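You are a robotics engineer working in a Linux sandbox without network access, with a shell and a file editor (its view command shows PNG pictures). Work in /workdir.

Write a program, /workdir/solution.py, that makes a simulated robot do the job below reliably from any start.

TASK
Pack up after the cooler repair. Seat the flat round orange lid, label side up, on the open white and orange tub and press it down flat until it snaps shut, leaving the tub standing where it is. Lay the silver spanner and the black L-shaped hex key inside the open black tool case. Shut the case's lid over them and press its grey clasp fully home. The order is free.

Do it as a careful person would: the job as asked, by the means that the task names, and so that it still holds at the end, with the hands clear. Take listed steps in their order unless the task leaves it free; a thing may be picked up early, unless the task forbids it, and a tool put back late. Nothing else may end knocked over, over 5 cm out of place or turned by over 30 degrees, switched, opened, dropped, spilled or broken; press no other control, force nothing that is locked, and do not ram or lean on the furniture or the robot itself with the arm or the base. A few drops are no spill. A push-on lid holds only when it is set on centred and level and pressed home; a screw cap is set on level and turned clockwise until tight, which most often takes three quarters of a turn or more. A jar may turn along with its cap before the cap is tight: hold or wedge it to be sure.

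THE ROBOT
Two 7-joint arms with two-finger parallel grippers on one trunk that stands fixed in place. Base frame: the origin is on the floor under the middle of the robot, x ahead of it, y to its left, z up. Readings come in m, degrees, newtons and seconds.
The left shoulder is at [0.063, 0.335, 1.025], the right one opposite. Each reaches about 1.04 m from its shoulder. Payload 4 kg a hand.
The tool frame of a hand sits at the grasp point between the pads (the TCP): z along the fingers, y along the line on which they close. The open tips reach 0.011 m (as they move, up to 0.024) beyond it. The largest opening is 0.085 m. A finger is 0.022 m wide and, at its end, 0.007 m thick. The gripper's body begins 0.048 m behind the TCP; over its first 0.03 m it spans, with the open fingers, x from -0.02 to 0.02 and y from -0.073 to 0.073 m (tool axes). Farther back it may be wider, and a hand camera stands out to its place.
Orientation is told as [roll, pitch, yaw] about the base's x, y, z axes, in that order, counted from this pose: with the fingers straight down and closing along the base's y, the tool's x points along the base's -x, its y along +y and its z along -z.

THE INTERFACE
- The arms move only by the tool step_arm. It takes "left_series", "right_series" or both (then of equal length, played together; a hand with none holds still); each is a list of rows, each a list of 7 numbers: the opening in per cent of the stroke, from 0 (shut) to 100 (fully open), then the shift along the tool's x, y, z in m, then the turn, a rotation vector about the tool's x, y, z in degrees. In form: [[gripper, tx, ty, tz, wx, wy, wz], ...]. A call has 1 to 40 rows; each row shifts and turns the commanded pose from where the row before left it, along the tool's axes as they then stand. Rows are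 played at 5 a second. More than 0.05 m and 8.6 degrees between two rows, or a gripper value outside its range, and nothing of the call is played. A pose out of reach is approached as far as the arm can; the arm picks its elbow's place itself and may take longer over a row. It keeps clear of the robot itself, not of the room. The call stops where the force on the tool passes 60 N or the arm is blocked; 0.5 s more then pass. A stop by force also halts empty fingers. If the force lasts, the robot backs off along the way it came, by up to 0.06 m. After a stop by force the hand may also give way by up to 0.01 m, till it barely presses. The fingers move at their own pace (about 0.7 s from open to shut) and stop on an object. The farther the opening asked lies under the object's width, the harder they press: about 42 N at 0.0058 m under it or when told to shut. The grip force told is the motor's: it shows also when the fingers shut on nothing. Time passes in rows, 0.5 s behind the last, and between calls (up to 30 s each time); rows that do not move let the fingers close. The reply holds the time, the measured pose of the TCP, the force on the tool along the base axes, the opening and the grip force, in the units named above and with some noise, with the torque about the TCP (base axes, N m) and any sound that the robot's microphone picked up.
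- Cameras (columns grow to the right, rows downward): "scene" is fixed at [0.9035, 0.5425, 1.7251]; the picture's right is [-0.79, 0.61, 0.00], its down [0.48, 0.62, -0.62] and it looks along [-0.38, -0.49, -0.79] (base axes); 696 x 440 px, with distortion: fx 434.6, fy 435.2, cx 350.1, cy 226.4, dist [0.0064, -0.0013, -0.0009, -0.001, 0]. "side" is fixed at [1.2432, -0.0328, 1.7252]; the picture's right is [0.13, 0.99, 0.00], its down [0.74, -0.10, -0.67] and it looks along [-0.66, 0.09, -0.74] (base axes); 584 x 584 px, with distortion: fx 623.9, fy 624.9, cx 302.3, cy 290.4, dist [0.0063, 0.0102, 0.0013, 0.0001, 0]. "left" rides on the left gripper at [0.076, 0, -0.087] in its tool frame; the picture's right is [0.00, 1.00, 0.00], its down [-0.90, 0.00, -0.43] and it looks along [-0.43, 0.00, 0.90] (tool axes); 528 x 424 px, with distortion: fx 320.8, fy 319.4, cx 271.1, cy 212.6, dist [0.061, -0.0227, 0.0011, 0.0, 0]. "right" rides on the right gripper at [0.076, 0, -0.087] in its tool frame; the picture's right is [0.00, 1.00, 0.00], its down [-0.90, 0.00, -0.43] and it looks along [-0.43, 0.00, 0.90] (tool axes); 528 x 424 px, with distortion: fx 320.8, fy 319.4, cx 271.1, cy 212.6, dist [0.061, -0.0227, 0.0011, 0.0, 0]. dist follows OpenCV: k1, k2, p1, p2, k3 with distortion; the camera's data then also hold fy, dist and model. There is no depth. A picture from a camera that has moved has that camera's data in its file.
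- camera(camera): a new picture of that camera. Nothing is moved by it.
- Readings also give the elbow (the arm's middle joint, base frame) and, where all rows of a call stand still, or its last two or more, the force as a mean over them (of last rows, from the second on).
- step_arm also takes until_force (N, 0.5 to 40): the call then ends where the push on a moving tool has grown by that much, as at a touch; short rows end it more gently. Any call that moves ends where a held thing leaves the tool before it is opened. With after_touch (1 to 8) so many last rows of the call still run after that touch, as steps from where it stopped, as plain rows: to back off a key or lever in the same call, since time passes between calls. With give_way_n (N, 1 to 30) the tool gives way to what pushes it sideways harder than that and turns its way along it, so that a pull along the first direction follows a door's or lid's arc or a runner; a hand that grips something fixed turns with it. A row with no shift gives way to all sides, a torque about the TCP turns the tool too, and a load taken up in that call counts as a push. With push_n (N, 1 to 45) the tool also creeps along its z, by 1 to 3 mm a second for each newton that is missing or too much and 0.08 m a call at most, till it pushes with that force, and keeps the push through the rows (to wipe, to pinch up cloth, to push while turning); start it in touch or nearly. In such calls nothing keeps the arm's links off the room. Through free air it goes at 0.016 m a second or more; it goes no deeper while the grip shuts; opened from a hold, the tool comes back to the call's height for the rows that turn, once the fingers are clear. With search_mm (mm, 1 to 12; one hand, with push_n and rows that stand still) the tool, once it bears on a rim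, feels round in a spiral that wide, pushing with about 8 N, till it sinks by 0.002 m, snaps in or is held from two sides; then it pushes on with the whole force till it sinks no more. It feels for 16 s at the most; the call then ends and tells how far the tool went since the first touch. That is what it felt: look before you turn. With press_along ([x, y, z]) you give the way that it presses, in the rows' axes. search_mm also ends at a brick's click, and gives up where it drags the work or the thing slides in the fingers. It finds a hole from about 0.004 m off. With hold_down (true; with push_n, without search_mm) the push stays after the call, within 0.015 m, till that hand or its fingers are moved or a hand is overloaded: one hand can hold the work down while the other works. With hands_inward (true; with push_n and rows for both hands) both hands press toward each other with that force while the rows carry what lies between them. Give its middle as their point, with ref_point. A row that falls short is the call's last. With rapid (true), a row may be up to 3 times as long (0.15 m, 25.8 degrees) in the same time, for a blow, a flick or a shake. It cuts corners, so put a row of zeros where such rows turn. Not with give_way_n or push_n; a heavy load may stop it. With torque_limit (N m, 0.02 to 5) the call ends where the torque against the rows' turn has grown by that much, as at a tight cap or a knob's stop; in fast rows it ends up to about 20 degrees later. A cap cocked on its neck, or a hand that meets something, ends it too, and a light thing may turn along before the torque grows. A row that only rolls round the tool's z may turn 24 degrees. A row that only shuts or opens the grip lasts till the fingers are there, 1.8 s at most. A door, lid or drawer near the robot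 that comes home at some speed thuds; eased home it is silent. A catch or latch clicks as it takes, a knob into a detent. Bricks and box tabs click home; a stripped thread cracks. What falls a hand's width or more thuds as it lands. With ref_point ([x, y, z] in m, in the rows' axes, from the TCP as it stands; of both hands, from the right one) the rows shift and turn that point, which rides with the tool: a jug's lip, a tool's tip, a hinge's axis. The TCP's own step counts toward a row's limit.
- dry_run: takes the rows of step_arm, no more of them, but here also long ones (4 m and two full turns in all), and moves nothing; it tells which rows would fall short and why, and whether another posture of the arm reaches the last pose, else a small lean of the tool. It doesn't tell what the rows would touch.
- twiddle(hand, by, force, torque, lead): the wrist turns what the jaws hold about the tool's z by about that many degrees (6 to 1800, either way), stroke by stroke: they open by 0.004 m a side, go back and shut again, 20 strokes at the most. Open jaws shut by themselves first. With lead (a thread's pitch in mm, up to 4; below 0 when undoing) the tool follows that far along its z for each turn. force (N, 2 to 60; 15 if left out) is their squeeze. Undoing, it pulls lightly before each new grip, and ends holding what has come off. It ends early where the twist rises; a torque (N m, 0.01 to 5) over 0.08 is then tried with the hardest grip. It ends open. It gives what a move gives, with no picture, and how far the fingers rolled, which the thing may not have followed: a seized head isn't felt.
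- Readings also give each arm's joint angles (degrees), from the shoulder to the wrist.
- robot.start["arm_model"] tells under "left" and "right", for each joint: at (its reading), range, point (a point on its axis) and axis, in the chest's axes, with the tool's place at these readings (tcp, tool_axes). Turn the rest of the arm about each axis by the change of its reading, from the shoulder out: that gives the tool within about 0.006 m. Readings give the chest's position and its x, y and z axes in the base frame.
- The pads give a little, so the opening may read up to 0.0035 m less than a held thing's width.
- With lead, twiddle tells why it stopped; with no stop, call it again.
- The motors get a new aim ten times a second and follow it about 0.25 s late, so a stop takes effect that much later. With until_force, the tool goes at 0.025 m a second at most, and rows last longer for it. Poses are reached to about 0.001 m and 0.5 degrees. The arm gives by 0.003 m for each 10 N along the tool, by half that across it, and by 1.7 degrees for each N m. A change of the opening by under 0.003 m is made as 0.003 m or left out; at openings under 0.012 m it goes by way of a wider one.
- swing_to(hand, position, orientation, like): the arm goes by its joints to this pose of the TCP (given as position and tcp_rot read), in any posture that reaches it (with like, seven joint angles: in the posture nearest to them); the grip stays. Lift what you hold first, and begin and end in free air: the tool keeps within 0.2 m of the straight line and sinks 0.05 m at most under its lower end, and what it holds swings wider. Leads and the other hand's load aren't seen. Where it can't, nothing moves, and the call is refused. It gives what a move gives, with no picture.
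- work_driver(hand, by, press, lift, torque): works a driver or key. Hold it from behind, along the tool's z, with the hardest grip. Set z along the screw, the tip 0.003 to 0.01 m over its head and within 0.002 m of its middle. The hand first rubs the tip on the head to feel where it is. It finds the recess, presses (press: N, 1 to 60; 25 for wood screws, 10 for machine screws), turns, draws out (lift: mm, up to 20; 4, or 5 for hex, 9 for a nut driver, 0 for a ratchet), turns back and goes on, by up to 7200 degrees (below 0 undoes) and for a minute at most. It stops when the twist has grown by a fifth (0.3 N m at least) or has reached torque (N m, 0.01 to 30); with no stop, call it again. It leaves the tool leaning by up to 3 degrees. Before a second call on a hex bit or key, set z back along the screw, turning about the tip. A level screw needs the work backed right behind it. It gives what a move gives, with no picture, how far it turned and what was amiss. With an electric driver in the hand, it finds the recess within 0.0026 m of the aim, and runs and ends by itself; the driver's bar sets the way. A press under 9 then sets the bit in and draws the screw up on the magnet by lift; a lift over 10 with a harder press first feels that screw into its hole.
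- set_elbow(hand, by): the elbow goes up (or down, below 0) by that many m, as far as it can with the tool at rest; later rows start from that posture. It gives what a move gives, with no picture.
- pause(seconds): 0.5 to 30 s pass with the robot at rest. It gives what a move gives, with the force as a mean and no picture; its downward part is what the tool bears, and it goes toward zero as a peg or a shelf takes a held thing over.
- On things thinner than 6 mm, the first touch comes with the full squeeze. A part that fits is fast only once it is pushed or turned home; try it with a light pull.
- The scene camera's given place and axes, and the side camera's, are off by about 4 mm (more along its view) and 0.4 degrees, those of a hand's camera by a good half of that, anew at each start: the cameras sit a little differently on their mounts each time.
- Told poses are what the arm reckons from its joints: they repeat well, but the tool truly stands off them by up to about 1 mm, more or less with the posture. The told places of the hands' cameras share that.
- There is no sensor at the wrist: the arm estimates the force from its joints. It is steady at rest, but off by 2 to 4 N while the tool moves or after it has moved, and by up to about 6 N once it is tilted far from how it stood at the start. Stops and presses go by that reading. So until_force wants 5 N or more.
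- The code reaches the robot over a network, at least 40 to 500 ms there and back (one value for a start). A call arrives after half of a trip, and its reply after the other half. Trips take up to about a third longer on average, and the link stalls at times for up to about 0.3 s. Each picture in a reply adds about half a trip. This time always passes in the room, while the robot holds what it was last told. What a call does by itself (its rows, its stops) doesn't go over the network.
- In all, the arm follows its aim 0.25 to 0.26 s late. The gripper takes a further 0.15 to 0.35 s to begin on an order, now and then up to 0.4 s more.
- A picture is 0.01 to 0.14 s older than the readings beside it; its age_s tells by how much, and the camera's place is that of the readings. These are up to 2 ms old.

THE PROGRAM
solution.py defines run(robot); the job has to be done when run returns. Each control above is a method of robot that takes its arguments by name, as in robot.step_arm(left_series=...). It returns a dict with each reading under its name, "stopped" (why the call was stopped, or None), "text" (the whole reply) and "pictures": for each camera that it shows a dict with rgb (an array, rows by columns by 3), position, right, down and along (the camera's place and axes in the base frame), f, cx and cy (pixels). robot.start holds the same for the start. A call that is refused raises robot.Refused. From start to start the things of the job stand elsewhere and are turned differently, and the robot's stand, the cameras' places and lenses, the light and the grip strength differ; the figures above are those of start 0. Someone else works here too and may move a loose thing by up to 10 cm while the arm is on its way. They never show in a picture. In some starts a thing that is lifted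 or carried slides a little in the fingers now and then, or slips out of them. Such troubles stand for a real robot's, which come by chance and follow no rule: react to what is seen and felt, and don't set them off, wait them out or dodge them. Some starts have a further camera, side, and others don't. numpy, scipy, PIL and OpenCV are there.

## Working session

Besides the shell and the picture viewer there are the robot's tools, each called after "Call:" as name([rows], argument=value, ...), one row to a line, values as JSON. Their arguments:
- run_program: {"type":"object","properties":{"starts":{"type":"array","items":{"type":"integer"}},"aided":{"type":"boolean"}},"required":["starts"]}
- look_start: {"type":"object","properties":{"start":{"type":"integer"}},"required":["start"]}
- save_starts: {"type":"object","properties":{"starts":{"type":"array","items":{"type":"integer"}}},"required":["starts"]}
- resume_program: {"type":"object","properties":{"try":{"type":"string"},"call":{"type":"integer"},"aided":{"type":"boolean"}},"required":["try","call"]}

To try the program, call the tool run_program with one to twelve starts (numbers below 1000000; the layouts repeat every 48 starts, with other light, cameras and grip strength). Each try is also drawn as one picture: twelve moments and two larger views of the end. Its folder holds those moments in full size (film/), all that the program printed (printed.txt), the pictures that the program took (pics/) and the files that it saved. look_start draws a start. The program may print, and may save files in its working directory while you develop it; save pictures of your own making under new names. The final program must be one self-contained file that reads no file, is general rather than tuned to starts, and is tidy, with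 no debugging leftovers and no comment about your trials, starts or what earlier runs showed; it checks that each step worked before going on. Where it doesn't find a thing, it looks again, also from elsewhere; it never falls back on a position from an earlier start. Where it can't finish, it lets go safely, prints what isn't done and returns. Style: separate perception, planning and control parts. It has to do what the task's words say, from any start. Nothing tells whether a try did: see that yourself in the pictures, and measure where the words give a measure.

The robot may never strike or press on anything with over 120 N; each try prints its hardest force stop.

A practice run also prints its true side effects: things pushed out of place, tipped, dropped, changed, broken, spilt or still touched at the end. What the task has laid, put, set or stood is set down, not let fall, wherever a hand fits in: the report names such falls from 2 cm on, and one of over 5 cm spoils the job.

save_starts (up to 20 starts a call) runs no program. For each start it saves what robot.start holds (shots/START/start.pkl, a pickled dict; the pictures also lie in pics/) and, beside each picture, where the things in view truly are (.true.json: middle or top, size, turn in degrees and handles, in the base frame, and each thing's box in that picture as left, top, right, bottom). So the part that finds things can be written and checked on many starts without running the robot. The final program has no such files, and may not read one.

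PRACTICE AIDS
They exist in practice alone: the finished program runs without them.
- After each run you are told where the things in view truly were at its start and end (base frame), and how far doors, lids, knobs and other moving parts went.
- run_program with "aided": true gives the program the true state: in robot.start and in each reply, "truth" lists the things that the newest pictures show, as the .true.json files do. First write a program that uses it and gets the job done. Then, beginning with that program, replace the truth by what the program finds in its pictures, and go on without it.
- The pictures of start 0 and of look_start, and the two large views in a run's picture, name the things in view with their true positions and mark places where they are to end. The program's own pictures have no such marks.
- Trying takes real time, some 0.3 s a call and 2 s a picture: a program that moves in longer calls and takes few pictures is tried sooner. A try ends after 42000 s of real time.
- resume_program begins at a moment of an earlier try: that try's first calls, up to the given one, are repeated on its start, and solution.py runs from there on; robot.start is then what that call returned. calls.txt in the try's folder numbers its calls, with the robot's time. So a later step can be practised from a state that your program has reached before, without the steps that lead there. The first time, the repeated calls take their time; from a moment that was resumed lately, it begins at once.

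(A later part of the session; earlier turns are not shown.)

```bash
cd /workdir && cat src/p0*.py src/p1*.py
```

```text
"""Pack up after the cooler repair.

The spanner and the hex key are laid in the tool case, the case is eased shut and
its clasp pressed home, and the orange lid is seated on the tub and snapped on.

Parts: geometry, the things' shapes, perception, planning, control, the job.
Lengths are in metres in the base frame, angles in degrees unless they are joints'.
"""
import contextlib
import copy
import heapq
import itertools
import re
from collections import defaultdict, namedtuple

import cv2
import numpy as np
from scipy import ndimage
from scipy.spatial.distance import cdist
from scipy.spatial.transform import Rotation

# ================================================================ geometry

UP = np.array([0.0, 0.0, 1.0])
FINGERS_DOWN = np.diag([-1.0, 1.0, -1.0])
HANDS = ("left", "right")

Pose = namedtuple("Pose", "p R")    # place, and axes as columns


def other_hand(hand):
    return "right" if hand == "left" else "left"


def unit(v):
    return np.asarray(v, float) / np.linalg.norm(v)


def cos(angle):
    return np.cos(np.radians(angle))


def sin(angle):
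    return np.sin(np.radians(angle))


def heading(yaw):
    """The level direction at this yaw."""
    return np.stack([cos(yaw), sin(yaw), np.zeros_like(yaw, float)], -1)


def yaw_of(v):
    return np.degrees(np.arctan2(v[1], v[0]))


def wrapped(angle, period=360):
    return (angle + period / 2) % period - period / 2


def turn(axis, angle):
    return Rotation.from_rotvec(np.radians(angle) * unit(axis)).as_matrix()


def yawed(yaw):
    c, s = cos(yaw), sin(yaw)
    return np.array([[c, -s, 0.0], [s, c, 0.0], [0.0, 0.0, 1.0]])


def turn_between(R, Q):
    """The rotation vector, in R's own axes, that takes R to Q."""
    return Rotation.from_matrix(R.T @ Q).as_rotvec(degrees=True)


def tool_axes(z, x):
    """Axes with the fingers along z and the camera's side as near to x as can be."""
    z = unit(z)
    x = unit(x - z * (x @ z))
    return np.column_stack([x, np.cross(z, x), z])


def leaning(lean, yaw):
    """The fingers' direction, tipped from straight down toward this yaw."""
    return sin(lean) * heading(yaw) - cos(lean) * UP


def shifted(pose, by):
    return Pose(pose.p + by, pose.R)


def level_gap(a, b):
    return float(np.hypot(a[0] - b[0], a[1] - b[1]))


def between(a, b, step, step_turn):
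    """Poses along the straight way from a to b, without a itself."""
    spin = turn_between(a.R, b.R)
    n = int(max(np.linalg.norm(b.p - a.p) / step, np.linalg.norm(spin) / step_turn)) + 1
    parts = np.arange(1, n + 1) / n
    turns = Rotation.from_rotvec(np.outer(parts, spin), degrees=True).as_matrix()
    return [Pose(a.p + t * (b.p - a.p), a.R @ Q) for t, Q in zip(parts, turns)]


def traced(poses, step=0.03, step_turn=12):
    """The way through these poses in small steps."""
    return poses[:1] + [x for a, b in zip(poses, poses[1:]) for x in between(a, b, step, step_turn)]


class Block:
    """A box, whose upright edges may be rounded out by a radius: with no width, a cylinder."""

    def __init__(self, centre, half, axes=np.eye(3), radius=0.0, margin=0.005):
        self.centre, self.half, self.axes = np.asarray(centre, float), np.asarray(half, float), axes
        self.radius, self.margin = radius, margin

    @classmethod
    def spanning(cls, origin, axes, low, high, **more):
        low, high = np.array(low), np.array(high)
        return cls(origin + axes @ (low + high) / 2, (high - low) / 2, axes, **more)

    def distance(self, points):
        out = np.abs((points - self.centre) @ self.axes) - self.half
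        side = np.hypot(np.maximum(out[..., 0], 0), np.maximum(out[..., 1], 0)) - self.radius
        return np.hypot(np.maximum(side, 0), np.maximum(out[..., 2], 0))

    def corners(self, grow=0.0):
        signs = np.array(list(itertools.product((-1, 1), repeat=3)))
        points = signs * (self.half + grow)
        if self.radius:
            points = (points[:, None] + self.radius * heading(np.arange(0, 360, 30))).reshape(-1, 3)
        return self.centre + points @ self.axes.T


# ================================================================ the things' shapes

BENCH = 0.880               # height of the bench top
LID_RADIUS = 0.059
LID_HEIGHT = 0.0095
LID_SKIRT = 0.007           # how deep the lid is hollow from below
LABEL_RADIUS = 0.0415
TUB_RADIUS = 0.055
TUB_HEIGHT = 0.089
LID_ON_TUB = 0.094          # height of the lid's top while it lies loose on the tub


def on_bench(x, y, height=0.0):
    return np.array([x, y, BENCH + height])


def upright_cylinder(foot, radius, height, margin=0.005):
    return Block(foot + UP * height / 2, (0, 0, height / 2), radius=radius, margin=margin)


def tub_block(rim):
    return upright_cylinder(on_bench(*rim[:2]), TUB_RADIUS, TUB_HEIGHT)


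def lid_block(top):
    return upright_cylinder(top - UP * LID_HEIGHT, LID_RADIUS, LID_HEIGHT, margin=0.002)


class Placed:
    """Something that stands on the bench, with its own level axes."""

    def __init__(self, x, y, yaw):
        self.origin, self.yaw, self.axes = on_bench(x, y), yaw, yawed(yaw)

    def at(self, *local):
        return self.origin + np.array(local, float).squeeze() @ self.axes.T

    def box(self, low, high, **more):
        return Block.spanning(self.origin, self.axes, low, high, **more)

    def moved_from(self, before):
        """How far it has moved, with a turn counted at a tenth of a metre from its middle."""
        return level_gap(self.origin, before.origin) + 0.1 * np.radians(abs(wrapped(self.yaw - before.yaw)))


class Bench(Placed):
    """The bench, from its front left corner; its x leads inward from the front edge."""

    def depth(self, points):
        return (points - self.origin) @ self.axes[:, 0]

    def holds(self, points):
        local = (points - self.origin) @ self.axes
        return (local[..., 0] > 0) & (local[..., 1] < 0)

    def blocks(self):
        return {"bench": self.box((0, -2.2, -0.3), (1.2, 0, 0), margin=0.002),
                "chair": self.box((0.15, 0.02, -0.5), (1.2, 0.6, 0.12), margin=0.01)}


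class Cooler(Placed):
    HALF = np.array([0.162, 0.275])
    RED_HEIGHT, HEIGHT = 0.19, 0.315

    def red_part(self):
        return self.box((*-self.HALF, 0), (*self.HALF, self.RED_HEIGHT))

    def blocks(self):
        wide, long = self.HALF
        return {"cooler": self.box((-wide, -long, 0), (wide, long, self.HEIGHT), margin=0.018),
                "cooler handles": self.box((-0.085, -long - 0.035, 0), (0.085, long + 0.035, 0.1), margin=0.01),
                "cooler latch": self.box((-wide - 0.025, -0.06, 0), (wide + 0.025, 0.06, 0.08), margin=0.01)}


class Case(Placed):
    """The tool case, from the middle of its floor; its x leads from the hinge to the clasp."""
    HALF = np.array([0.098, 0.129])
    INNER = np.array([0.09, 0.12])
    FLOOR, WALL, TOP = 0.004, 0.026, 0.035
    HINGE = np.array([-0.101, 0.0, 0.028])
    CLASP = np.array([0.1035, 0.0, 0.012])
    FLAP_LENGTH, FLAP_WIDTH = 0.030, 0.028
    LID_LENGTH = 0.2
    STAYS_OPEN = (90, 105)      # the lid stands by itself between these angles
    LIDS = ("case lid", "case lid laid back")   # names of the blocks for those two places of the lid

    def __init__(self, x, y, yaw, opening, opening_in_doubt=False):
        super().__init__(x, y, yaw)
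        self.opening, self.opening_in_doubt = opening, opening_in_doubt

    def put(self, x, y, yaw):
        return Case(x, y, yaw, self.opening, self.opening_in_doubt)

    def lid_axes(self, opening):
        c, s = cos(opening), sin(opening)
        return self.axes @ np.array([[c, 0, -s], [0, 1, 0], [s, 0, c]])

    def tray(self):
        return self.box((*-self.HALF, 0), (*self.HALF, self.WALL), margin=0.002)

    def lid(self, opening=None):
        axes = self.lid_axes(self.opening if opening is None else opening)
        return Block.spanning(self.at(self.HINGE), axes, (0.002, -self.HALF[1], -0.002),
                              (self.LID_LENGTH, self.HALF[1], 0.007), margin=0.004)

    def lids(self):
        """The lid, in all the places where it may be."""
        return [self.lid(opening) for opening in (self.STAYS_OPEN if self.opening_in_doubt else [self.opening])]

    def shell(self):
        return [self.tray(), self.lid()]

    def outlined(self):
        """The blocks whose edges show against the bench, each with the spacing of the points to look at."""
        body = self.box((*-self.HALF, 0.004), (*self.HALF, (self.WALL if self.opening else self.TOP) - 0.001))
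        flap = self.box((self.HALF[0], -self.FLAP_WIDTH / 2, 0.012), (0.133, self.FLAP_WIDTH / 2, 0.019))
        return [(body, 0.014), (flap, 0.004)]

    def floor(self):
        return self.box((*-self.INNER, self.FLOOR), (*self.INNER, self.FLOOR))

    def flap(self):
        """The clasp, as it sticks out when it is open."""
        half = self.FLAP_WIDTH / 2
        return self.box((self.HALF[0], -half, 0.006), (self.CLASP[0] + self.FLAP_LENGTH, half, 0.016), margin=0.002)

    def handle(self):
        return self.box((-0.055, -self.HALF[1] - 0.037, 0), (0.055, -self.HALF[1], 0.02), margin=0.002)

    def blocks(self):
        lids = dict(zip(self.LIDS, self.lids()))
        return {"case": self.tray(), "case handle": self.handle(), "clasp": self.flap(), **lids}

    def room_inside(self, points):
        """How far these points lie inside the walls, at the least."""
        return (self.INNER - np.abs((points - self.origin) @ self.axes)[..., :2]).min((-1, -2))

    def is_over_wall(self, points, slack=0.0):
        local = np.abs((points - self.origin) @ self.axes)[..., :2]
        return (local < self.HALF + slack).all(-1) & (local > self.INNER - slack).any(-1)

    def bears(self, tool):
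        """Whether a wall may be under some part of the tool."""
        return self.is_over_wall(tool.outline(), 0.002).any()

    def crosses_wall(self, points, yaw):
        """Whether a bar at this yaw would cross the wall that is nearest to each point, not run along it."""
        nearest = np.abs(np.abs((points - self.origin) @ self.axes)[..., :2] - self.HALF).argmin(-1)
        return np.abs(heading(yaw) @ self.axes)[nearest] > sin(25)

    def level_at(self, point):
        """The height of what is under the point: the case's floor, or the bench."""
        return self.FLOOR if self.room_inside(point[None]) > -0.004 else 0.0

    def walls(self):
        (x, y), (far_x, far_y) = self.INNER, self.HALF
        spans = (((x, -far_y), (far_x, far_y)), ((-far_x, -far_y), (-x, far_y)),
                 ((-far_x, y), (far_x, far_y)), ((-far_x, -far_y), (far_x, -y)))
        return [self.box((*low, 0), (*high, self.WALL)) for low, high in spans]


ON_BENCH, IN_CASE, ACROSS_WALL = 0.0, Case.FLOOR, 0.017    # the levels at which a tool's middle may lie


class Tool(Placed):
    """A flat tool, from the place where it is best gripped; its x runs along the shaft."""

    def __init__(self, kind, x, y, yaw, mirrored=False, level=ON_BENCH):
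        super().__init__(x, y, yaw)
        self.kind, self.mirrored = kind, mirrored
        self.level = level      # of what it lies on, or its lower end

    def outline(self):
        """Points along the tool's middle line."""
        return self.at(self.kind.spine * (1, -1 if self.mirrored else 1, 0))

    def block(self):
        spine = self.kind.spine * (1, -1 if self.mirrored else 1, 0)
        rim = (self.kind.grip_width / 2, self.kind.grip_width, 0)
        return self.box(spine.min(0) - rim, spine.max(0) + rim + (self.level + self.kind.thickness) * UP)

    def near_ends(self):
        """Points on its top, a finger's half width short of each end."""
        points = np.array([(*place, 0) - 0.013 * heading(yaw) for place, yaw in self.kind.ends])
        return self.at(points * (1, -1 if self.mirrored else 1, 0)) + (self.level + self.kind.thickness) * UP

    def put(self, origin, spin):
        return Tool(self.kind, *origin[:2], self.yaw + spin, self.mirrored, self.level)

    def riding(self, before, after):
        """Where it lies once the thing that it lies in has moved."""
        return self.put(after.at((self.origin - before.origin) @ before.axes), after.yaw - before.yaw)


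class ToolKind:
    """A tool's shape: straight bars (from, to, width), and free ends (place, direction)."""

    def __init__(self, name, bars, ends, grip_width, thickness):
        self.name, self.grip_width, self.thickness = name, grip_width, thickness
        self.bars, self.ends = bars, ends
        self.spine = np.vstack([np.linspace((*a, 0), (*b, 0), 13) for a, b, _ in bars])


SPANNER = ToolKind("spanner", [((-0.072, 0), (0.072, 0), 0.012)],
                   [((-0.074, 0), 180), ((0.074, 0), 0)], grip_width=0.011, thickness=0.007)
HEX_KEY = ToolKind("hex key", [((-0.054, 0), (0.036, 0), 0.005), ((0.038, 0.006), (0.038, 0.031), 0.005)],
                   [((-0.055, 0), 180), ((0.038, 0.033), 90)], grip_width=0.005, thickness=0.005)
TOOLS = (SPANNER, HEX_KEY)


class Scene:
    """What is known of the bench and the things on it. Of lid and tub: the middle of the top.

    tools holds those that lie on the bench, stowed those that lie in the case, by their kind.
    """

    def __init__(self):
        self.bench = self.cooler = self.case = self.tub = self.lid = None
        self.tools, self.stowed, self.clutter = {}, {}, []
        self.last_held = {}         # for each kind of tool, the place under the hand that had it last
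        self.swept = []             # tools, as they lay when a finger went along the top of the case's wall
        self.case_in_sight = self.clasp_is_stiff = self.lid_upturned = False
        self.case_home = None       # where the case is to be left
        self.case_handled = False   # whether the robot has touched it since it was last seen

    def lid_is_on_tub(self):
        return self.lid is not None and self.lid[2] > BENCH + TUB_HEIGHT

    def may_lean(self, tool):
        """Whether the tool may lean on the case's wall; one that a sweep has left alone does not."""
        return self.case.bears(tool) and all(level_gap(tool.origin, old.origin) > 0.008 for old in self.swept)

    def move_case(self, case):
        if self.case is None:
            self.case_home = case.origin
        elif not self.case_handled and level_gap(case.origin, self.case.origin) > 0.02:
            self.case_home = self.case_home + case.origin - self.case.origin    # someone else wants it there
        self.stowed = {kind: tool.riding(self.case, case) for kind, tool in self.stowed.items()}
        self.case, self.case_handled = case, False

    def blocks(self):
        blocks = {f"clutter {i}": block for i, block in enumerate(self.clutter)}
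        for thing in (self.bench, self.cooler, self.case):
            blocks.update(thing.blocks() if thing else {})
        if self.tub is not None:
            blocks["tub"] = tub_block(self.tub)
        if self.lid is not None:
            blocks["lid"] = lid_block(self.lid)
        return blocks

    def standing(self, but=()):
        """The things on the bench, which hide it from a camera."""
        return [block for name, block in self.blocks().items()
                if not name.startswith(("bench", "chair", "clutter", *but))]
```

```bash
cd /workdir && sed -n 1,330p src/p2*.py
```

```text
# ================================================================ perception

class View:
    """One picture with its camera, and the colour measures that the finders work on.

    The measures are relative to the bench's wood in the same picture, which takes out
    the exposure. Pixels that the robot itself covers are NaN.
    """
    THIN = 3    # masks and silhouettes are worked out on every third pixel

    def __init__(self, picture, robot_balls=np.zeros((0, 4)), shift=np.zeros(3), scene=None):
        axes = np.column_stack([picture["right"], picture["down"], picture["along"]])
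        self.axes = Rotation.from_matrix(axes).as_matrix()
        self.eye = picture["position"] + self.axes @ shift
        self.K = np.array([[picture["f"], 0, picture["cx"]],
                           [0, picture.get("fy", picture["f"]), picture["cy"]], [0, 0, 1.0]])
        self.dist = np.array(picture.get("dist", [0] * 5), float)
        rgb = cv2.GaussianBlur(np.asarray(picture["rgb"], np.float32), (0, 0), 0.7)
        self.shape = rgb.shape[:2]
        rows, columns = np.mgrid[:self.shape[0]:self.THIN, :self.shape[1]:self.THIN]
        self.rays = self.rays_through(np.stack([columns, rows], -1))
        rgb[self.full_size(self.covered_by(robot_balls))] = np.nan
        r, g, b = np.moveaxis(rgb, -1, 0)
        wood = (r - b > 0.3 * r + 8) & (r < 2.1 * g)
        if scene and scene.bench:   # the floor and the cooler are brownish too
            bare = wood & self.full_size(self.bare_bench(scene))
            wood = bare if bare.mean() > 0.01 else wood
        tint = (r - b) / (r + b + 10)
        wood_warm, wood_tint, wood_red = 80.0, 0.5, 150.0
        if wood.mean() > 0.01:
            wood_warm, wood_tint, wood_red = (np.percentile(image[wood], 60) for image in (r - b, tint, r))
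        self.warm = (r - b) / wood_warm     # near 0 on black, grey and white, glare or not
        self.tint = tint / wood_tint        # likewise, but near 1 on the wood even in deep shadow
        self.bright = r / wood_red
        self.pale = b / wood_red
        self.crimson = (r - 2 * g) / wood_red

    def rays_through(self, pixels):
        flat = cv2.undistortPoints(pixels.reshape(-1, 1, 2).astype(float), self.K, self.dist)[:, 0]
        rays = np.column_stack([flat, np.ones(len(flat))]) @ self.axes.T
        return (rays / np.linalg.norm(rays, axis=1, keepdims=True)).reshape(*pixels.shape[:-1], 3)

    def covered_by(self, balls):
        to = balls[:, :3] - self.eye
        far = np.linalg.norm(to, axis=1)
        radius = balls[:, 3] + 0.004
        seen = (to @ self.axes[:, 2] > radius) & (far > 1.5 * radius)
        to, far, radius = to[seen], far[seen], radius[seen]
        return (self.rays @ to.T > np.sqrt(far ** 2 - radius ** 2)).any(-1)

    def thinned(self, image):
        return image[::self.THIN, ::self.THIN]

    def full_size(self, mask):
        return np.kron(mask, np.ones((self.THIN, self.THIN), bool))[:self.shape[0], :self.shape[1]]

    def pixels(self, points):
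        local = (points - self.eye) @ self.axes
        depth = np.maximum(local[..., 2], 0.01)
        x, y = local[..., 0] / depth, local[..., 1] / depth
        r2 = np.minimum(x * x + y * y, 2.0)
        k1, k2, p1, p2, k3 = self.dist
        gain = 1 + r2 * (k1 + r2 * (k2 + r2 * k3))
        u = x * gain + 2 * p1 * x * y + p2 * (r2 + 2 * x * x)
        v = y * gain + p1 * (r2 + 2 * y * y) + 2 * p2 * x * y
        return np.stack([self.K[0, 0] * u + self.K[0, 2], self.K[1, 1] * v + self.K[1, 2]], -1)

    def sample(self, image, points):
        """The image's values where these points show."""
        uv = self.pixels(points)
        return ndimage.map_coordinates(image, [uv[..., 1], uv[..., 0]], order=1, cval=np.nan)

    def pixel_size(self, point):
        return np.linalg.norm(point - self.eye) / self.K[0, 0]

    def ground(self, height=0.0):
        """Where the thinned pixels' rays meet the level at this height over the bench."""
        far = (BENCH + height - self.eye[2]) / np.minimum(self.rays[..., 2], -0.05)
        return self.eye + far[..., None] * self.rays

    def silhouette(self, blocks, grow=0.0):
        """The thinned pixels that these blocks cover."""
        mask = np.zeros(self.rays.shape[:2], np.uint8)
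        for block in blocks:
            uv = np.clip(self.pixels(block.corners(grow)) / self.THIN, -2000, 2000)
            cv2.fillConvexPoly(mask, cv2.convexHull(np.round(uv * 8).astype(np.int32)), 1, shift=3)
        return mask.view(bool)

    def bare_bench(self, scene):
        """The thinned pixels that show the bench near the robot, and nothing that is known to stand on it."""
        ground = self.ground()
        return scene.bench.holds(ground) & (np.abs(ground[..., :2]).max(-1) < 1.2) & ~self.silhouette(scene.standing())

    def without(self, image, blocks, grow=0.004):
        """The image with these blocks blanked out."""
        return np.where(self.full_size(self.silhouette(blocks, grow)), np.nan, image)


def climb(score, start, steps, halvings=3):
    """The parameters near start at which score is highest, and that score."""
    best, value = np.array(start, float), score(np.array(start, float))
    single = [sign * step for step in np.diag(steps) if step.any() for sign in (1, -1)]
    double = [a + b for a, b in itertools.combinations(single, 2) if (a + b).any()]
    for scale in 0.5 ** np.arange(halvings + 1):
        for _ in range(15):
            before = value
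            for moves in (single, double):
                for move in moves if value <= before else ():
                    tried = score(best + scale * move)
                    if tried > value:
                        best, value = best + scale * move, tried
            if value <= before:
                break
    return best, value


def agreement(contrast, full):
    """From -1 to 1, how well a contrast bears a shape out; 0 where nothing is seen."""
    return np.tanh(np.nan_to_num(contrast) / full)


def work_area(height, step, around=None, reach=0.16):
    """A level grid of points over the part of the bench that the arms reach, or round a place."""
    low, high = ((0.2, -0.9), (1.06, 0.72)) if around is None else (around[:2] - reach, around[:2] + reach)
    x, y = np.meshgrid(np.arange(low[0], high[0], step), np.arange(low[1], high[1], step), indexing="ij")
    return np.stack([x, y, np.full_like(x, BENCH + height)], -1)


def peaks(scores, count, apart):
    """Indices of the highest local maxima of a map."""
    tops = np.argwhere(scores == ndimage.maximum_filter(scores, apart))
    return [tuple(i) for i in tops[np.argsort(-scores[tuple(tops.T)])[:count]]]


# ---------------------------------------------------------------- the hands' cameras

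CAMERA_PLACE = np.array([0.076, 0.0, -0.086])   # as told, in the tool's axes
CAMERA_AXES = turn((0, 1, 0), -25.5) @ yawed(90)

Mount = namedtuple("Mount", "shift quality")    # how far a camera sits off its told place, in its own axes

# Edges of an open finger that show against the scene: from, to, outward direction, number of points.
FINGER_EDGES = (((0.01, 0.043, 0.011), (0.01, 0.047, 0.011), (0.7, 0, 0.7), 5),
                ((0.007, 0.0425, 0.011), (-0.007, 0.0425, 0.011), (0, -0.7, 0.7), 8),
                ((-0.01, 0.0425, 0.008), (-0.01, 0.0425, -0.017), (-0.7, -0.7, 0), 10))


def find_mount(picture):
    """Where a hand's camera truly sits, from where the hand's own open fingers show in its picture."""
    view = View(picture)
    light = np.log(view.bright + 0.1)
    points = np.vstack([np.linspace(a, b, count) for a, b, _, count in FINGER_EDGES])
    outward = np.vstack([[out] * count for _, _, out, count in FINGER_EDGES])
    points, outward = (np.vstack([x, x * (1, -1, 1)]) @ CAMERA_AXES for x in (points - CAMERA_PLACE, outward))
    mount = Mount(np.zeros(3), 0.0)
    for gap in (0.003, 0.0015, 0.0007):
        def score(shift):
            probes = np.stack([points - gap * outward, points + gap * outward]) - shift
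            finger, behind = view.sample(light, view.eye + probes @ view.axes.T)
            return agreement(behind - finger, 0.7).mean()

        mount = Mount(*climb(score, mount.shift, [gap] * 3, 2))
    return mount


# ---------------------------------------------------------------- bench and cooler

def find_border(views, origin, inward, span, offsets, tilts):
    """The straight border of the wood: its offset from origin along inward, its tilt, its quality."""
    along = np.arange(*span, 0.01)[:, None]

    def score(offset, tilt):
        normal = yawed(tilt) @ inward
        line = origin + offset * inward + along * np.cross(UP, normal)
        total = 0.0
        for view in views:
            gap = 2 * view.pixel_size(origin + offset * inward) * normal
            wood, floor, far = view.sample(view.warm, np.stack([line + gap, line - gap, line - 8 * gap]))
            total += np.sum(agreement(wood - np.fmax(floor, far), 0.3))
        return total / len(along)

    start = max(itertools.product(offsets, tilts), key=lambda x: score(*x))
    (offset, tilt), quality = climb(lambda x: score(*x), start, (0.002, 0.5))
    return offset, tilt, quality


def find_bench(views):
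    x, yaw, quality = find_border(views, on_bench(0, 0), heading(0), (-0.6, 0.6),
                                  np.arange(0.15, 0.7, 0.004), range(-6, 7, 2))
    if quality < 0.25:
        return None
    front = Placed(x, 0, yaw)
    end, _, quality = find_border(views, front.origin, -front.axes[:, 1], (0.02, 0.5),
                                  np.arange(-0.9, -0.3, 0.004), [0])
    return Bench(*front.at(0, -end if quality > 0.25 else 0.9, 0)[:2], yaw)


def find_bench_edge(view, bench, near):
    """The bench, with its front edge measured anew beside a place."""
    inward = bench.axes[:, 0]
    foot = on_bench(*(near - bench.depth(near) * inward)[:2])
    offset, _, quality = find_border([view], foot, inward, (-0.15, 0.15), np.arange(-0.016, 0.017, 0.001), [0])
    return Bench(*bench.at(offset, 0, 0)[:2], bench.yaw) if quality > 0.2 else bench


def fit_silhouette(views, evidence, shape, starts, steps):
    """The parameters for which shape's blocks cover the most evidence in all views."""
    def score(x):
        blocks = shape(x)
        return sum(weights[view.silhouette(blocks)].sum() for view, weights in zip(views, evidence))

    likely = sorted(starts, key=score, reverse=True)[:6]
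    return max((climb(score, x, steps) for x in likely), key=lambda fit: fit[1])[0]


def find_cooler(views, bench):
    evidence, red_points = [], []
    for view in views:
        coloured = np.clip(2 * view.thinned(view.warm) - 0.6, 0, 1)
        weights = np.nan_to_num(coloured * np.clip(view.thinned(view.crimson) / 0.12, -1, 1))
        weights *= bench.holds(view.ground())
        evidence.append(weights)
        red_points.append(view.ground(0.05)[weights > 0.6])
    red_points = np.vstack(red_points)
    if len(red_points) < 100:
        return None
    x, y, _ = np.median(red_points, axis=0)
    starts = itertools.product(x + np.arange(-0.06, 0.25, 0.06), y + np.arange(-0.24, 0.25, 0.06),
                               range(-90, 90, 15))
    return Cooler(*fit_silhouette(views, evidence, lambda p: [Cooler(*p).red_part()], starts, (0.03, 0.03, 6)))


# ---------------------------------------------------------------- tool case

def case_evidence(view, bench):
    """For each thinned pixel: 1 if it is black as the case is, -1 if it is wood."""
    black = np.clip(np.minimum(0.42 - view.thinned(view.warm), 0.88 - view.thinned(view.tint)) / 0.15, -1, 1)
    too_pale = np.clip((view.thinned(view.pale) - 0.75) / 0.1, 0, 1)
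    black = np.where(black > 0, black * (1 - too_pale) * bench.holds(view.ground()), black)
    return np.nan_to_num(black)


def block_outline(view, block, spacing):
    """Points on those edges of a block that bound it in the picture, and the outward direction at each."""
    points, outward = [np.zeros((0, 3))], [np.zeros((0, 3))]
    eye = (view.eye - block.centre) @ block.axes
    for along in range(3):
        i, j = (along + 1) % 3, (along + 2) % 3
        length = block.half[along] - spacing
        for a, b in itertools.product((1, -1), repeat=2):
            if length > 0 and (a * eye[i] > block.half[i]) != (b * eye[j] > block.half[j]):
                off = a * block.half[i] * block.axes[:, i] + b * block.half[j] * block.axes[:, j]
                spots = np.linspace(-length, length, int(2 * length / spacing) + 1)
                normal = unit(np.cross(block.axes[:, along], view.eye - block.centre - off))
                points.append(block.centre + off + np.outer(spots, block.axes[:, along]))
                outward.append(np.tile(normal * np.sign(normal @ off), (len(spots), 1)))
    return np.vstack(points), np.vstack(outward)


def outline_agreement(view, tint, block, spacing, gap):
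    """How well the picture shows something grey inside the block's outline, and wood outside."""
    points, outward = block_outline(view, block, spacing)
    inside, outside = view.sample(tint, np.stack([points - gap * outward, points + gap * outward]))
    return agreement(outside - inside, 0.5).sum()


def fit_case_outline(views, case):
    """The case moved a little, so that its edges meet those in the pictures; and how well they do."""
    tints = [view.without(view.tint, case.lids() if case.opening else [], 0.006) for view in views]
    pose = (*case.origin[:2], case.yaw)
    for gap in (0.008, 0.004, 0.002):
        def score(p):
            moved = case.put(*p)
            met = sum(outline_agreement(view, tint, block, spacing, max(gap, 1.5 * view.pixel_size(case.origin)))
                      for view, tint in zip(views, tints) for block, spacing in moved.outlined())
            return met - (moved.moved_from(case) / 0.01) ** 2

        pose, quality = climb(score, pose, (gap, gap, 300 * gap), 2)
    return case.put(*pose), quality


def find_case(views, bench, others, last=None, lid_known=False):
    """The case and how its lid stands. It is sought near its last place, if there is one."""
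    evidence = []
    for view in views:
        weights = case_evidence(view, bench)
        evidence.append(np.where(view.silhouette(others), np.minimum(weights, 0), weights))
    if last is None:
        dark = np.vstack([view.ground(0.03)[ndimage.binary_erosion(weights > 0.5, iterations=4)]
                          for view, weights in zip(views, evidence)])
        if len(dark) < 50:
            return None
        centre, yaws = np.median(dark, axis=0), range(0, 360, 20)
    else:
        centre, yaws = last.origin, last.yaw + np.array([-25, 0, 25])

    def covered(case):
        return np.concatenate([weights[view.silhouette(case.shell())] for view, weights in zip(views, evidence)])

    def fit(opening, free):
        def case_at(p):
            return Case(*p[:3], np.clip(p[3], *Case.STAYS_OPEN) if free else opening)

        shifts = np.arange(-0.1, 0.11, 0.05)
        starts = itertools.product(centre[0] + shifts, centre[1] + shifts, yaws, [opening])
        return case_at(fit_silhouette(views, evidence, lambda p: case_at(p).shell(), starts, (0.02, 0.02, 8, 6 * free)))

    if lid_known:
        rough = fit(last.opening, False)
        case, quality = fit_case_outline(views, last.put(*rough.origin[:2], rough.yaw))
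        unmoved, unmoved_quality = fit_case_outline(views, last)
        if unmoved_quality > 0.7 * quality and covered(unmoved).sum() > 0.85 * covered(case).sum():
            case = unmoved
    else:
        favour_shut = 1.08 if last is not None and last.opening == 0 else 0.8   # a lid seen edge-on hardly shows
        case = max(fit(97, True), fit(0, False),
                   key=lambda found: covered(found).sum() * (1 if found.opening else favour_shut))
        case, _ = fit_case_outline(views, case)
        if case.opening:
            upright, laid_back = (covered(Case(*case.origin[:2], case.yaw, end)).sum() for end in Case.STAYS_OPEN)
            case.opening_in_doubt = covered(case).sum() - min(upright, laid_back) < 70
    black = covered(case)
    return case if black.sum() > max(250, (0.6 if lid_known else 0.7) * np.abs(black).sum()) else None


# ---------------------------------------------------------------- round things

RING = heading(np.arange(0, 360, 10))
```

```bash
cd /workdir && sed -n 330,610p src/p2*.py
```

```text
def disc_agreement(view, image, radius, centres):
    """How well the image shows a disc of this radius, lighter than what is round it, at these centres."""
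    gap = 1.5 * view.pixel_size(centres.reshape(-1, 3).mean(0))
    radii = np.array([radius - gap, radius + gap]).reshape(2, *[1] * (centres.ndim + 1))
    inside, outside = view.sample(image, centres[..., None, :] + RING * radii)
    return agreement(inside - outside, 0.5).mean(-1)


def label_agreement(view, centres):
    """How well the picture shows the lid's white label, with orange round it, at these centres."""
    return disc_agreement(view, view.pale - 0.5 * view.warm, LABEL_RADIUS, centres)


def rim_agreement(view, centres):
    """How well the picture shows the tub's white rim, against the wood or against the paste."""
    gap = 1.3 * view.pixel_size(centres.reshape(-1, 3).mean(0))
    radii = np.array([TUB_RADIUS - gap, TUB_RADIUS + gap, TUB_RADIUS - 0.002 + gap, TUB_RADIUS - 0.002 - gap])
    rim, wood, wall, paste = view.sample(view.pale, centres[..., None, :] + RING * radii.reshape(
        4, *[1] * (centres.ndim + 1)))
    facing = RING @ unit(view.eye - centres.reshape(-1, 3).mean(0)) > 0.25
    return agreement(np.where(facing, wall - paste, rim - wood), 0.25).mean(-1)


def find_circle(view, image, agree, radius, height, accept, around=None):
    """The best place at this height for a round thing that accept bears out, and its quality."""
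    step = 0.004
    grid = work_area(height, step, around, reach=0.1)
    edges = np.nan_to_num(np.hypot(*np.gradient(view.sample(image, grid))))
    ring = cv2.circle(np.zeros((35, 35), np.float32), (17, 17), int(round(radius / step)), 1)
    votes = cv2.filter2D(np.minimum(edges, 0.1).astype(np.float32), -1, ring)
    found = [(on_bench(0, 0, height), 0.0)]
    for centre in itertools.islice(filter(accept, (grid[index] for index in peaks(votes, 80, 5))), 6):
        place, quality = climb(lambda p: agree(view, on_bench(*p, height)), centre[:2], (0.003, 0.003), 4)
        if accept(on_bench(*place, height)):
            found.append((on_bench(*place, height), quality))
    return max(found, key=lambda sighting: sighting[1])


def disc_mean(view, image, centre, radii):
    values = view.sample(image, centre + RING * np.reshape(radii, (-1, 1, 1)))
    return np.nanmean(values) if np.isfinite(values).mean() > 0.4 else np.nan


def has_room(scene, centre):
    """Whether a tub or lid can stand here; the cooler has round stickers."""
    return scene.cooler is None or scene.cooler.red_part().distance(centre) > 0.045


def best_sighting(sightings, least):
    thing, quality = max(sightings, key=lambda sighting: sighting[1])
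    return thing if quality > least else None


def find_lid(views, scene, heights=(LID_HEIGHT, LID_ON_TUB), around=None):
    """The middle of the orange lid's top, at that of these heights over the bench which fits its size."""
    def sighting(view, height):
        def accept(centre):
            return (has_room(scene, centre)
                    and disc_mean(view, view.pale, centre, [0.02, 0.03]) > 0.85
                    and disc_mean(view, view.tint, centre, [0.02, 0.03]) < 0.37
                    and disc_mean(view, view.warm, centre, [0.047, 0.052]) > 0.65
                    and disc_mean(view, view.bright, centre, [0.047, 0.052]) > 1.05)

        return find_circle(view, view.pale, label_agreement, LABEL_RADIUS, height, accept, around)

    least = 0.62 if around is None else 0.45
    return best_sighting(itertools.starmap(sighting, itertools.product(views, heights)), least)


def find_upturned_lid(views, scene, around=None):
    """The same for a lid that lies on the bench with its label down: an orange disc, brighter than the wood."""
    def sighting(view):
        image = view.without(1.2 * view.bright + 0.6 * view.warm, scene.standing(but=("lid",)))

        def accept(centre):
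            return (disc_mean(view, view.tint, centre, [0.02, 0.03]) > 0.3
                    and disc_mean(view, view.bright, centre, [0.02, 0.035, 0.05]) > 1.1)

        return find_circle(view, image, lambda _, centres: disc_agreement(view, image, LID_RADIUS, centres),
                           LID_RADIUS, LID_HEIGHT, accept, around)

    return best_sighting(map(sighting, views), 0.55)


def find_lying_lid(view, scene):
    """The lid, near where it was last seen on the bench."""
    if scene.lid_upturned:
        return find_upturned_lid([view], scene, scene.lid)
    return find_lid([view], scene, [LID_HEIGHT], scene.lid)


def find_tub(views, scene):
    """The middle of the open tub's rim."""
    def sighting(view):
        def accept(centre):
            return (has_room(scene, centre)
                    and disc_mean(view, view.warm, centre, [0.015, 0.025, 0.035]) > 0.5
                    and disc_mean(view, view.bright, centre, [0.015, 0.03, 0.045]) > 0.95)

        return find_circle(view, view.pale, rim_agreement, TUB_RADIUS, TUB_HEIGHT, accept)

    return best_sighting(map(sighting, views), 0.45)


def looks_unchanged(before, after, thing, hiding):
    """Whether two pictures from one place show the same where a thing stood and is not hidden."""
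    change = after.thinned(after.tint - before.tint)[after.silhouette([thing]) & ~after.silhouette(hiding, 0.002)]
    change = np.abs(change[np.isfinite(change)])
    return len(change) < 10 or np.mean(change > 0.45) < 0.25


def has_left(before, after, case):
    """Whether, of two pictures from one place, the later one shows wood where the open case stood."""
    lid = after.silhouette([case.lid()]) & after.silhouette([case.lid(Case.STAYS_OPEN[1])])     # it may fall back
    black = (after.silhouette([case.tray()]) | lid) & (before.thinned(before.tint) < 0.5)
    change = after.thinned(after.tint - before.tint)[black]
    return np.sum(change > 0.45) > 10 + 0.03 * len(change)


def find_clutter(views, bench, known):
    """Other grey things that stand on the bench, as low cylinders."""
    step, height = 0.005, 0.03
    grid = work_area(height, step)
    warmth = np.array([view.sample(view.without(view.warm, known, 0.015), grid) for view in views])
    grey = (np.nan_to_num(warmth).max(0) < 0.42) & np.isfinite(warmth).any(0) & bench.holds(grid - (0.03, -0.03, 0))
    labels, count = ndimage.label(ndimage.binary_opening(grey, np.ones((9, 9))))
    blocks = []
    for index in range(1, count + 1):
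        (x, y), radius = cv2.minEnclosingCircle(grid[labels == index][:, :2].astype(np.float32))
        blocks.append(upright_cylinder(on_bench(x, y), radius + step, 0.05))
    return blocks


# ---------------------------------------------------------------- tools

def tool_probes(kind):
    """Triples of points (on the tool, and off it on two sides) in its own axes, with their weights."""
    triples, weights = [], []
    for a, b, width in kind.bars:
        a, b = np.array([*a, 0]), np.array([*b, 0])
        across = (width / 2 + 0.0045) * np.cross(UP, unit(b - a))
        if kind is SPANNER:
            a, b = 0.72 * a, 0.72 * b
        spots = np.linspace(a, b, int(np.linalg.norm(b - a) / 0.007) + 2)
        triples += [(p, p + across, p - across) for p in spots]
        weights += [np.sqrt(np.linalg.norm(b - a)) / len(spots)] * len(spots)
    for place, yaw in kind.ends:
        end, out = np.array([*place, 0]), heading(yaw)
        depths = (0.019, 0.023) if kind is SPANNER else (0.003, 0.008)
        for inside, outside in zip(depths, (0.004, 0.012)):
            triples.append((end - inside * out, end + outside * out, end + outside * out))
            weights.append(0.035)
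    return np.array(triples), np.array(weights) / sum(weights)


def contrast_on_bench(view, kind, scene):
    """An image of the open bench in which this kind of tool is darker than the wood."""
    warm = np.log(np.maximum(view.warm, 0) + 0.3)
    image = warm - 0.7 * np.log(view.pale + 0.1) if kind is SPANNER else warm + np.log(view.bright + 0.1)
    return np.where(view.full_size(scene.bench.holds(view.ground())), view.without(image, scene.standing()), np.nan)


def contrast_in_case(view, kind, scene):
    """The same for the floor of the case."""
    image = view.without(np.log(view.bright + 0.05) * (-1.0 if kind is SPANNER else 2.0), scene.case.lids())
    image[~view.full_size(view.silhouette([scene.case.floor()]))] = np.nan
    if kind is HEX_KEY and np.isfinite(image).any():    # or the floor beside the spanner would pass for dark
        image = np.minimum(image, np.nanmedian(image) + 0.15)
    return image


def contrast_across_wall(view, kind, scene):
    """The same for both. Silver shows against the walls too."""
    if kind is SPANNER:
        return view.without(-1.3 * np.log(view.pale + 0.1), scene.standing(but=("case",)) + scene.case.lids())
    return np.fmax(contrast_on_bench(view, kind, scene), contrast_in_case(view, kind, scene))


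CONTRASTS = {ON_BENCH: contrast_on_bench, IN_CASE: contrast_in_case, ACROSS_WALL: contrast_across_wall}


def has_tool_colour(view, kind, points):
    """Whether a bar on the wood is silver, or black, as this kind of tool is; points are its probes."""
    def ratio(image):
        values = view.sample(image, points) + 0.03
        ratios = values[:, 0] / np.maximum(values[:, 1:].mean(1), 0.01)
        return np.nanmedian(ratios) if np.isfinite(ratios).any() else np.nan

    if kind is SPANNER:
        return ratio(view.pale) > 1.3 and ratio(view.tint) < 0.58
    return ratio(view.pale) < 1.35 and ratio(view.bright) < 0.8


def may_be_shadow(scene, points, yaw):
    """Whether a dark line at this yaw through each point runs along the case's wall, or along a tool in it."""
    along = ~scene.case.crosses_wall(points, yaw)
    for tool in scene.stowed.values():
        if abs(wrapped(yaw - tool.yaw, 180)) < 15:
            along |= np.abs((points - tool.origin) @ tool.axes[:, 1]) < 0.02
    return along


def tool_sighting(view, kind, scene, around, level):
    """The best place for the tool at one of the three levels, and its quality."""
    step, height = 0.002, level + kind.thickness / 2
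    triples, weights = tool_probes(kind)
    if level == ACROSS_WALL:    # the key's short leg may hang down out of sight
        weights = weights * np.where(triples[:, 0, 1] > 0, 0.2, 1)
        weights /= weights.sum()
    grid = work_area(height, step, around)
    sides = (1,) if kind is SPANNER else (1, -1)
    clear = 0.5 if level == ACROSS_WALL else 0.25   # the contrast that counts as clear

    def quality(values, full):
        return agreement(np.minimum(values[..., 1], values[..., 2]) - values[..., 0], full) @ weights

    image = CONTRASTS[level](view, kind, scene)
    top = view.sample(image, grid)
    if np.isnan(top).all():
        return None, 0.0
    filled = np.nan_to_num(top, nan=np.nanmedian(top))
    groove = ndimage.grey_closing(filled, size=11) - filled
    groove[np.isnan(top) | (filled > ndimage.minimum_filter(filled, 3) + 0.1)] = 0
    if level == ACROSS_WALL:    # its middle may be over the wall, where nothing shows
        groove = ndimage.maximum_filter(groove, 3) + scene.case.is_over_wall(grid, 0.008)
        groove[~scene.case.is_over_wall(grid, 0.07)] = 0
    most = 6000 if level == ACROSS_WALL else 1500
    spots = np.argwhere(groove > max(0.15, np.partition(groove.ravel(), -most)[-most]))
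    if not len(spots):
        return None, 0.0
    rough = []
    for side, yaw in itertools.product(sides, range(0, 360 if len(sides) > 1 else 180, 4)):
        offsets = np.round((triples * (1, side, 0)) @ yawed(yaw).T / step).astype(int)
        rows = np.clip(spots[:, 0, None, None] + offsets[..., 0], 0, top.shape[0] - 1)
        columns = np.clip(spots[:, 1, None, None] + offsets[..., 1], 0, top.shape[1] - 1)
        scores = quality(top[rows, columns], clear)
        if level == ACROSS_WALL and kind is HEX_KEY:
            scores *= ~may_be_shadow(scene, grid[tuple(spots.T)], yaw)
        rough.append((scores.max(), side, yaw, tuple(spots[scores.argmax()])))
    fits = [(None, 0.0)]
    for _, side, yaw, spot in sorted(rough, reverse=True)[:4]:
        def probes(p):
            return on_bench(p[0], p[1], height) + (triples * (1, side, 0)) @ yawed(p[2]).T

        start = (*grid[spot][:2], yaw)
        pose, _ = climb(lambda p: quality(view.sample(image, probes(p)), 1.0), start, (0.002, 0.002, 2))
        if level != ON_BENCH or has_tool_colour(view, kind, probes(pose)):
            under = scene.case.level_at(on_bench(*pose[:2])) if level == ACROSS_WALL else level
            fits.append((Tool(kind, *pose, side < 0, under), quality(view.sample(image, probes(pose)), clear)))
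    return max(fits, key=lambda fit: fit[1])


def find_tool(views, kind, scene, around=None, level=ON_BENCH):
    """The tool, where most of it is in sight."""
    sightings = [tool_sighting(view, kind, scene, around, level) for view in views]
    return best_sighting(sightings, 0.46 if level == ACROSS_WALL else 0.7)


def find_tool_again(view, tool, scene):
    """The tool near where it was last seen, if it has hardly moved."""
    leans = scene.may_lean(tool)
    found = find_tool([view], tool.kind, scene, tool.origin, ACROSS_WALL if leans else tool.level)
    if found is None:
        return None
    yaw = tool.yaw + wrapped(found.yaw - tool.yaw, 180 if tool.kind is SPANNER else 360)
    found = Tool(tool.kind, *found.origin[:2], yaw, found.mirrored, tool.level)
    return found if found.moved_from(tool) < (0.035 if leans else 0.02) else None


def find_stray_tool(view, kind, scene, around):
    """The tool near a place, or in the case, or leaning on the case's wall."""
    case = scene.case
    flat = find_tool([view], kind, scene, around) or find_tool([view], kind, scene, case.origin, IN_CASE)
    if flat and not case.bears(flat):
        return flat
    return find_tool([view], kind, scene, around if flat is None else flat.origin, ACROSS_WALL) or flat
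```

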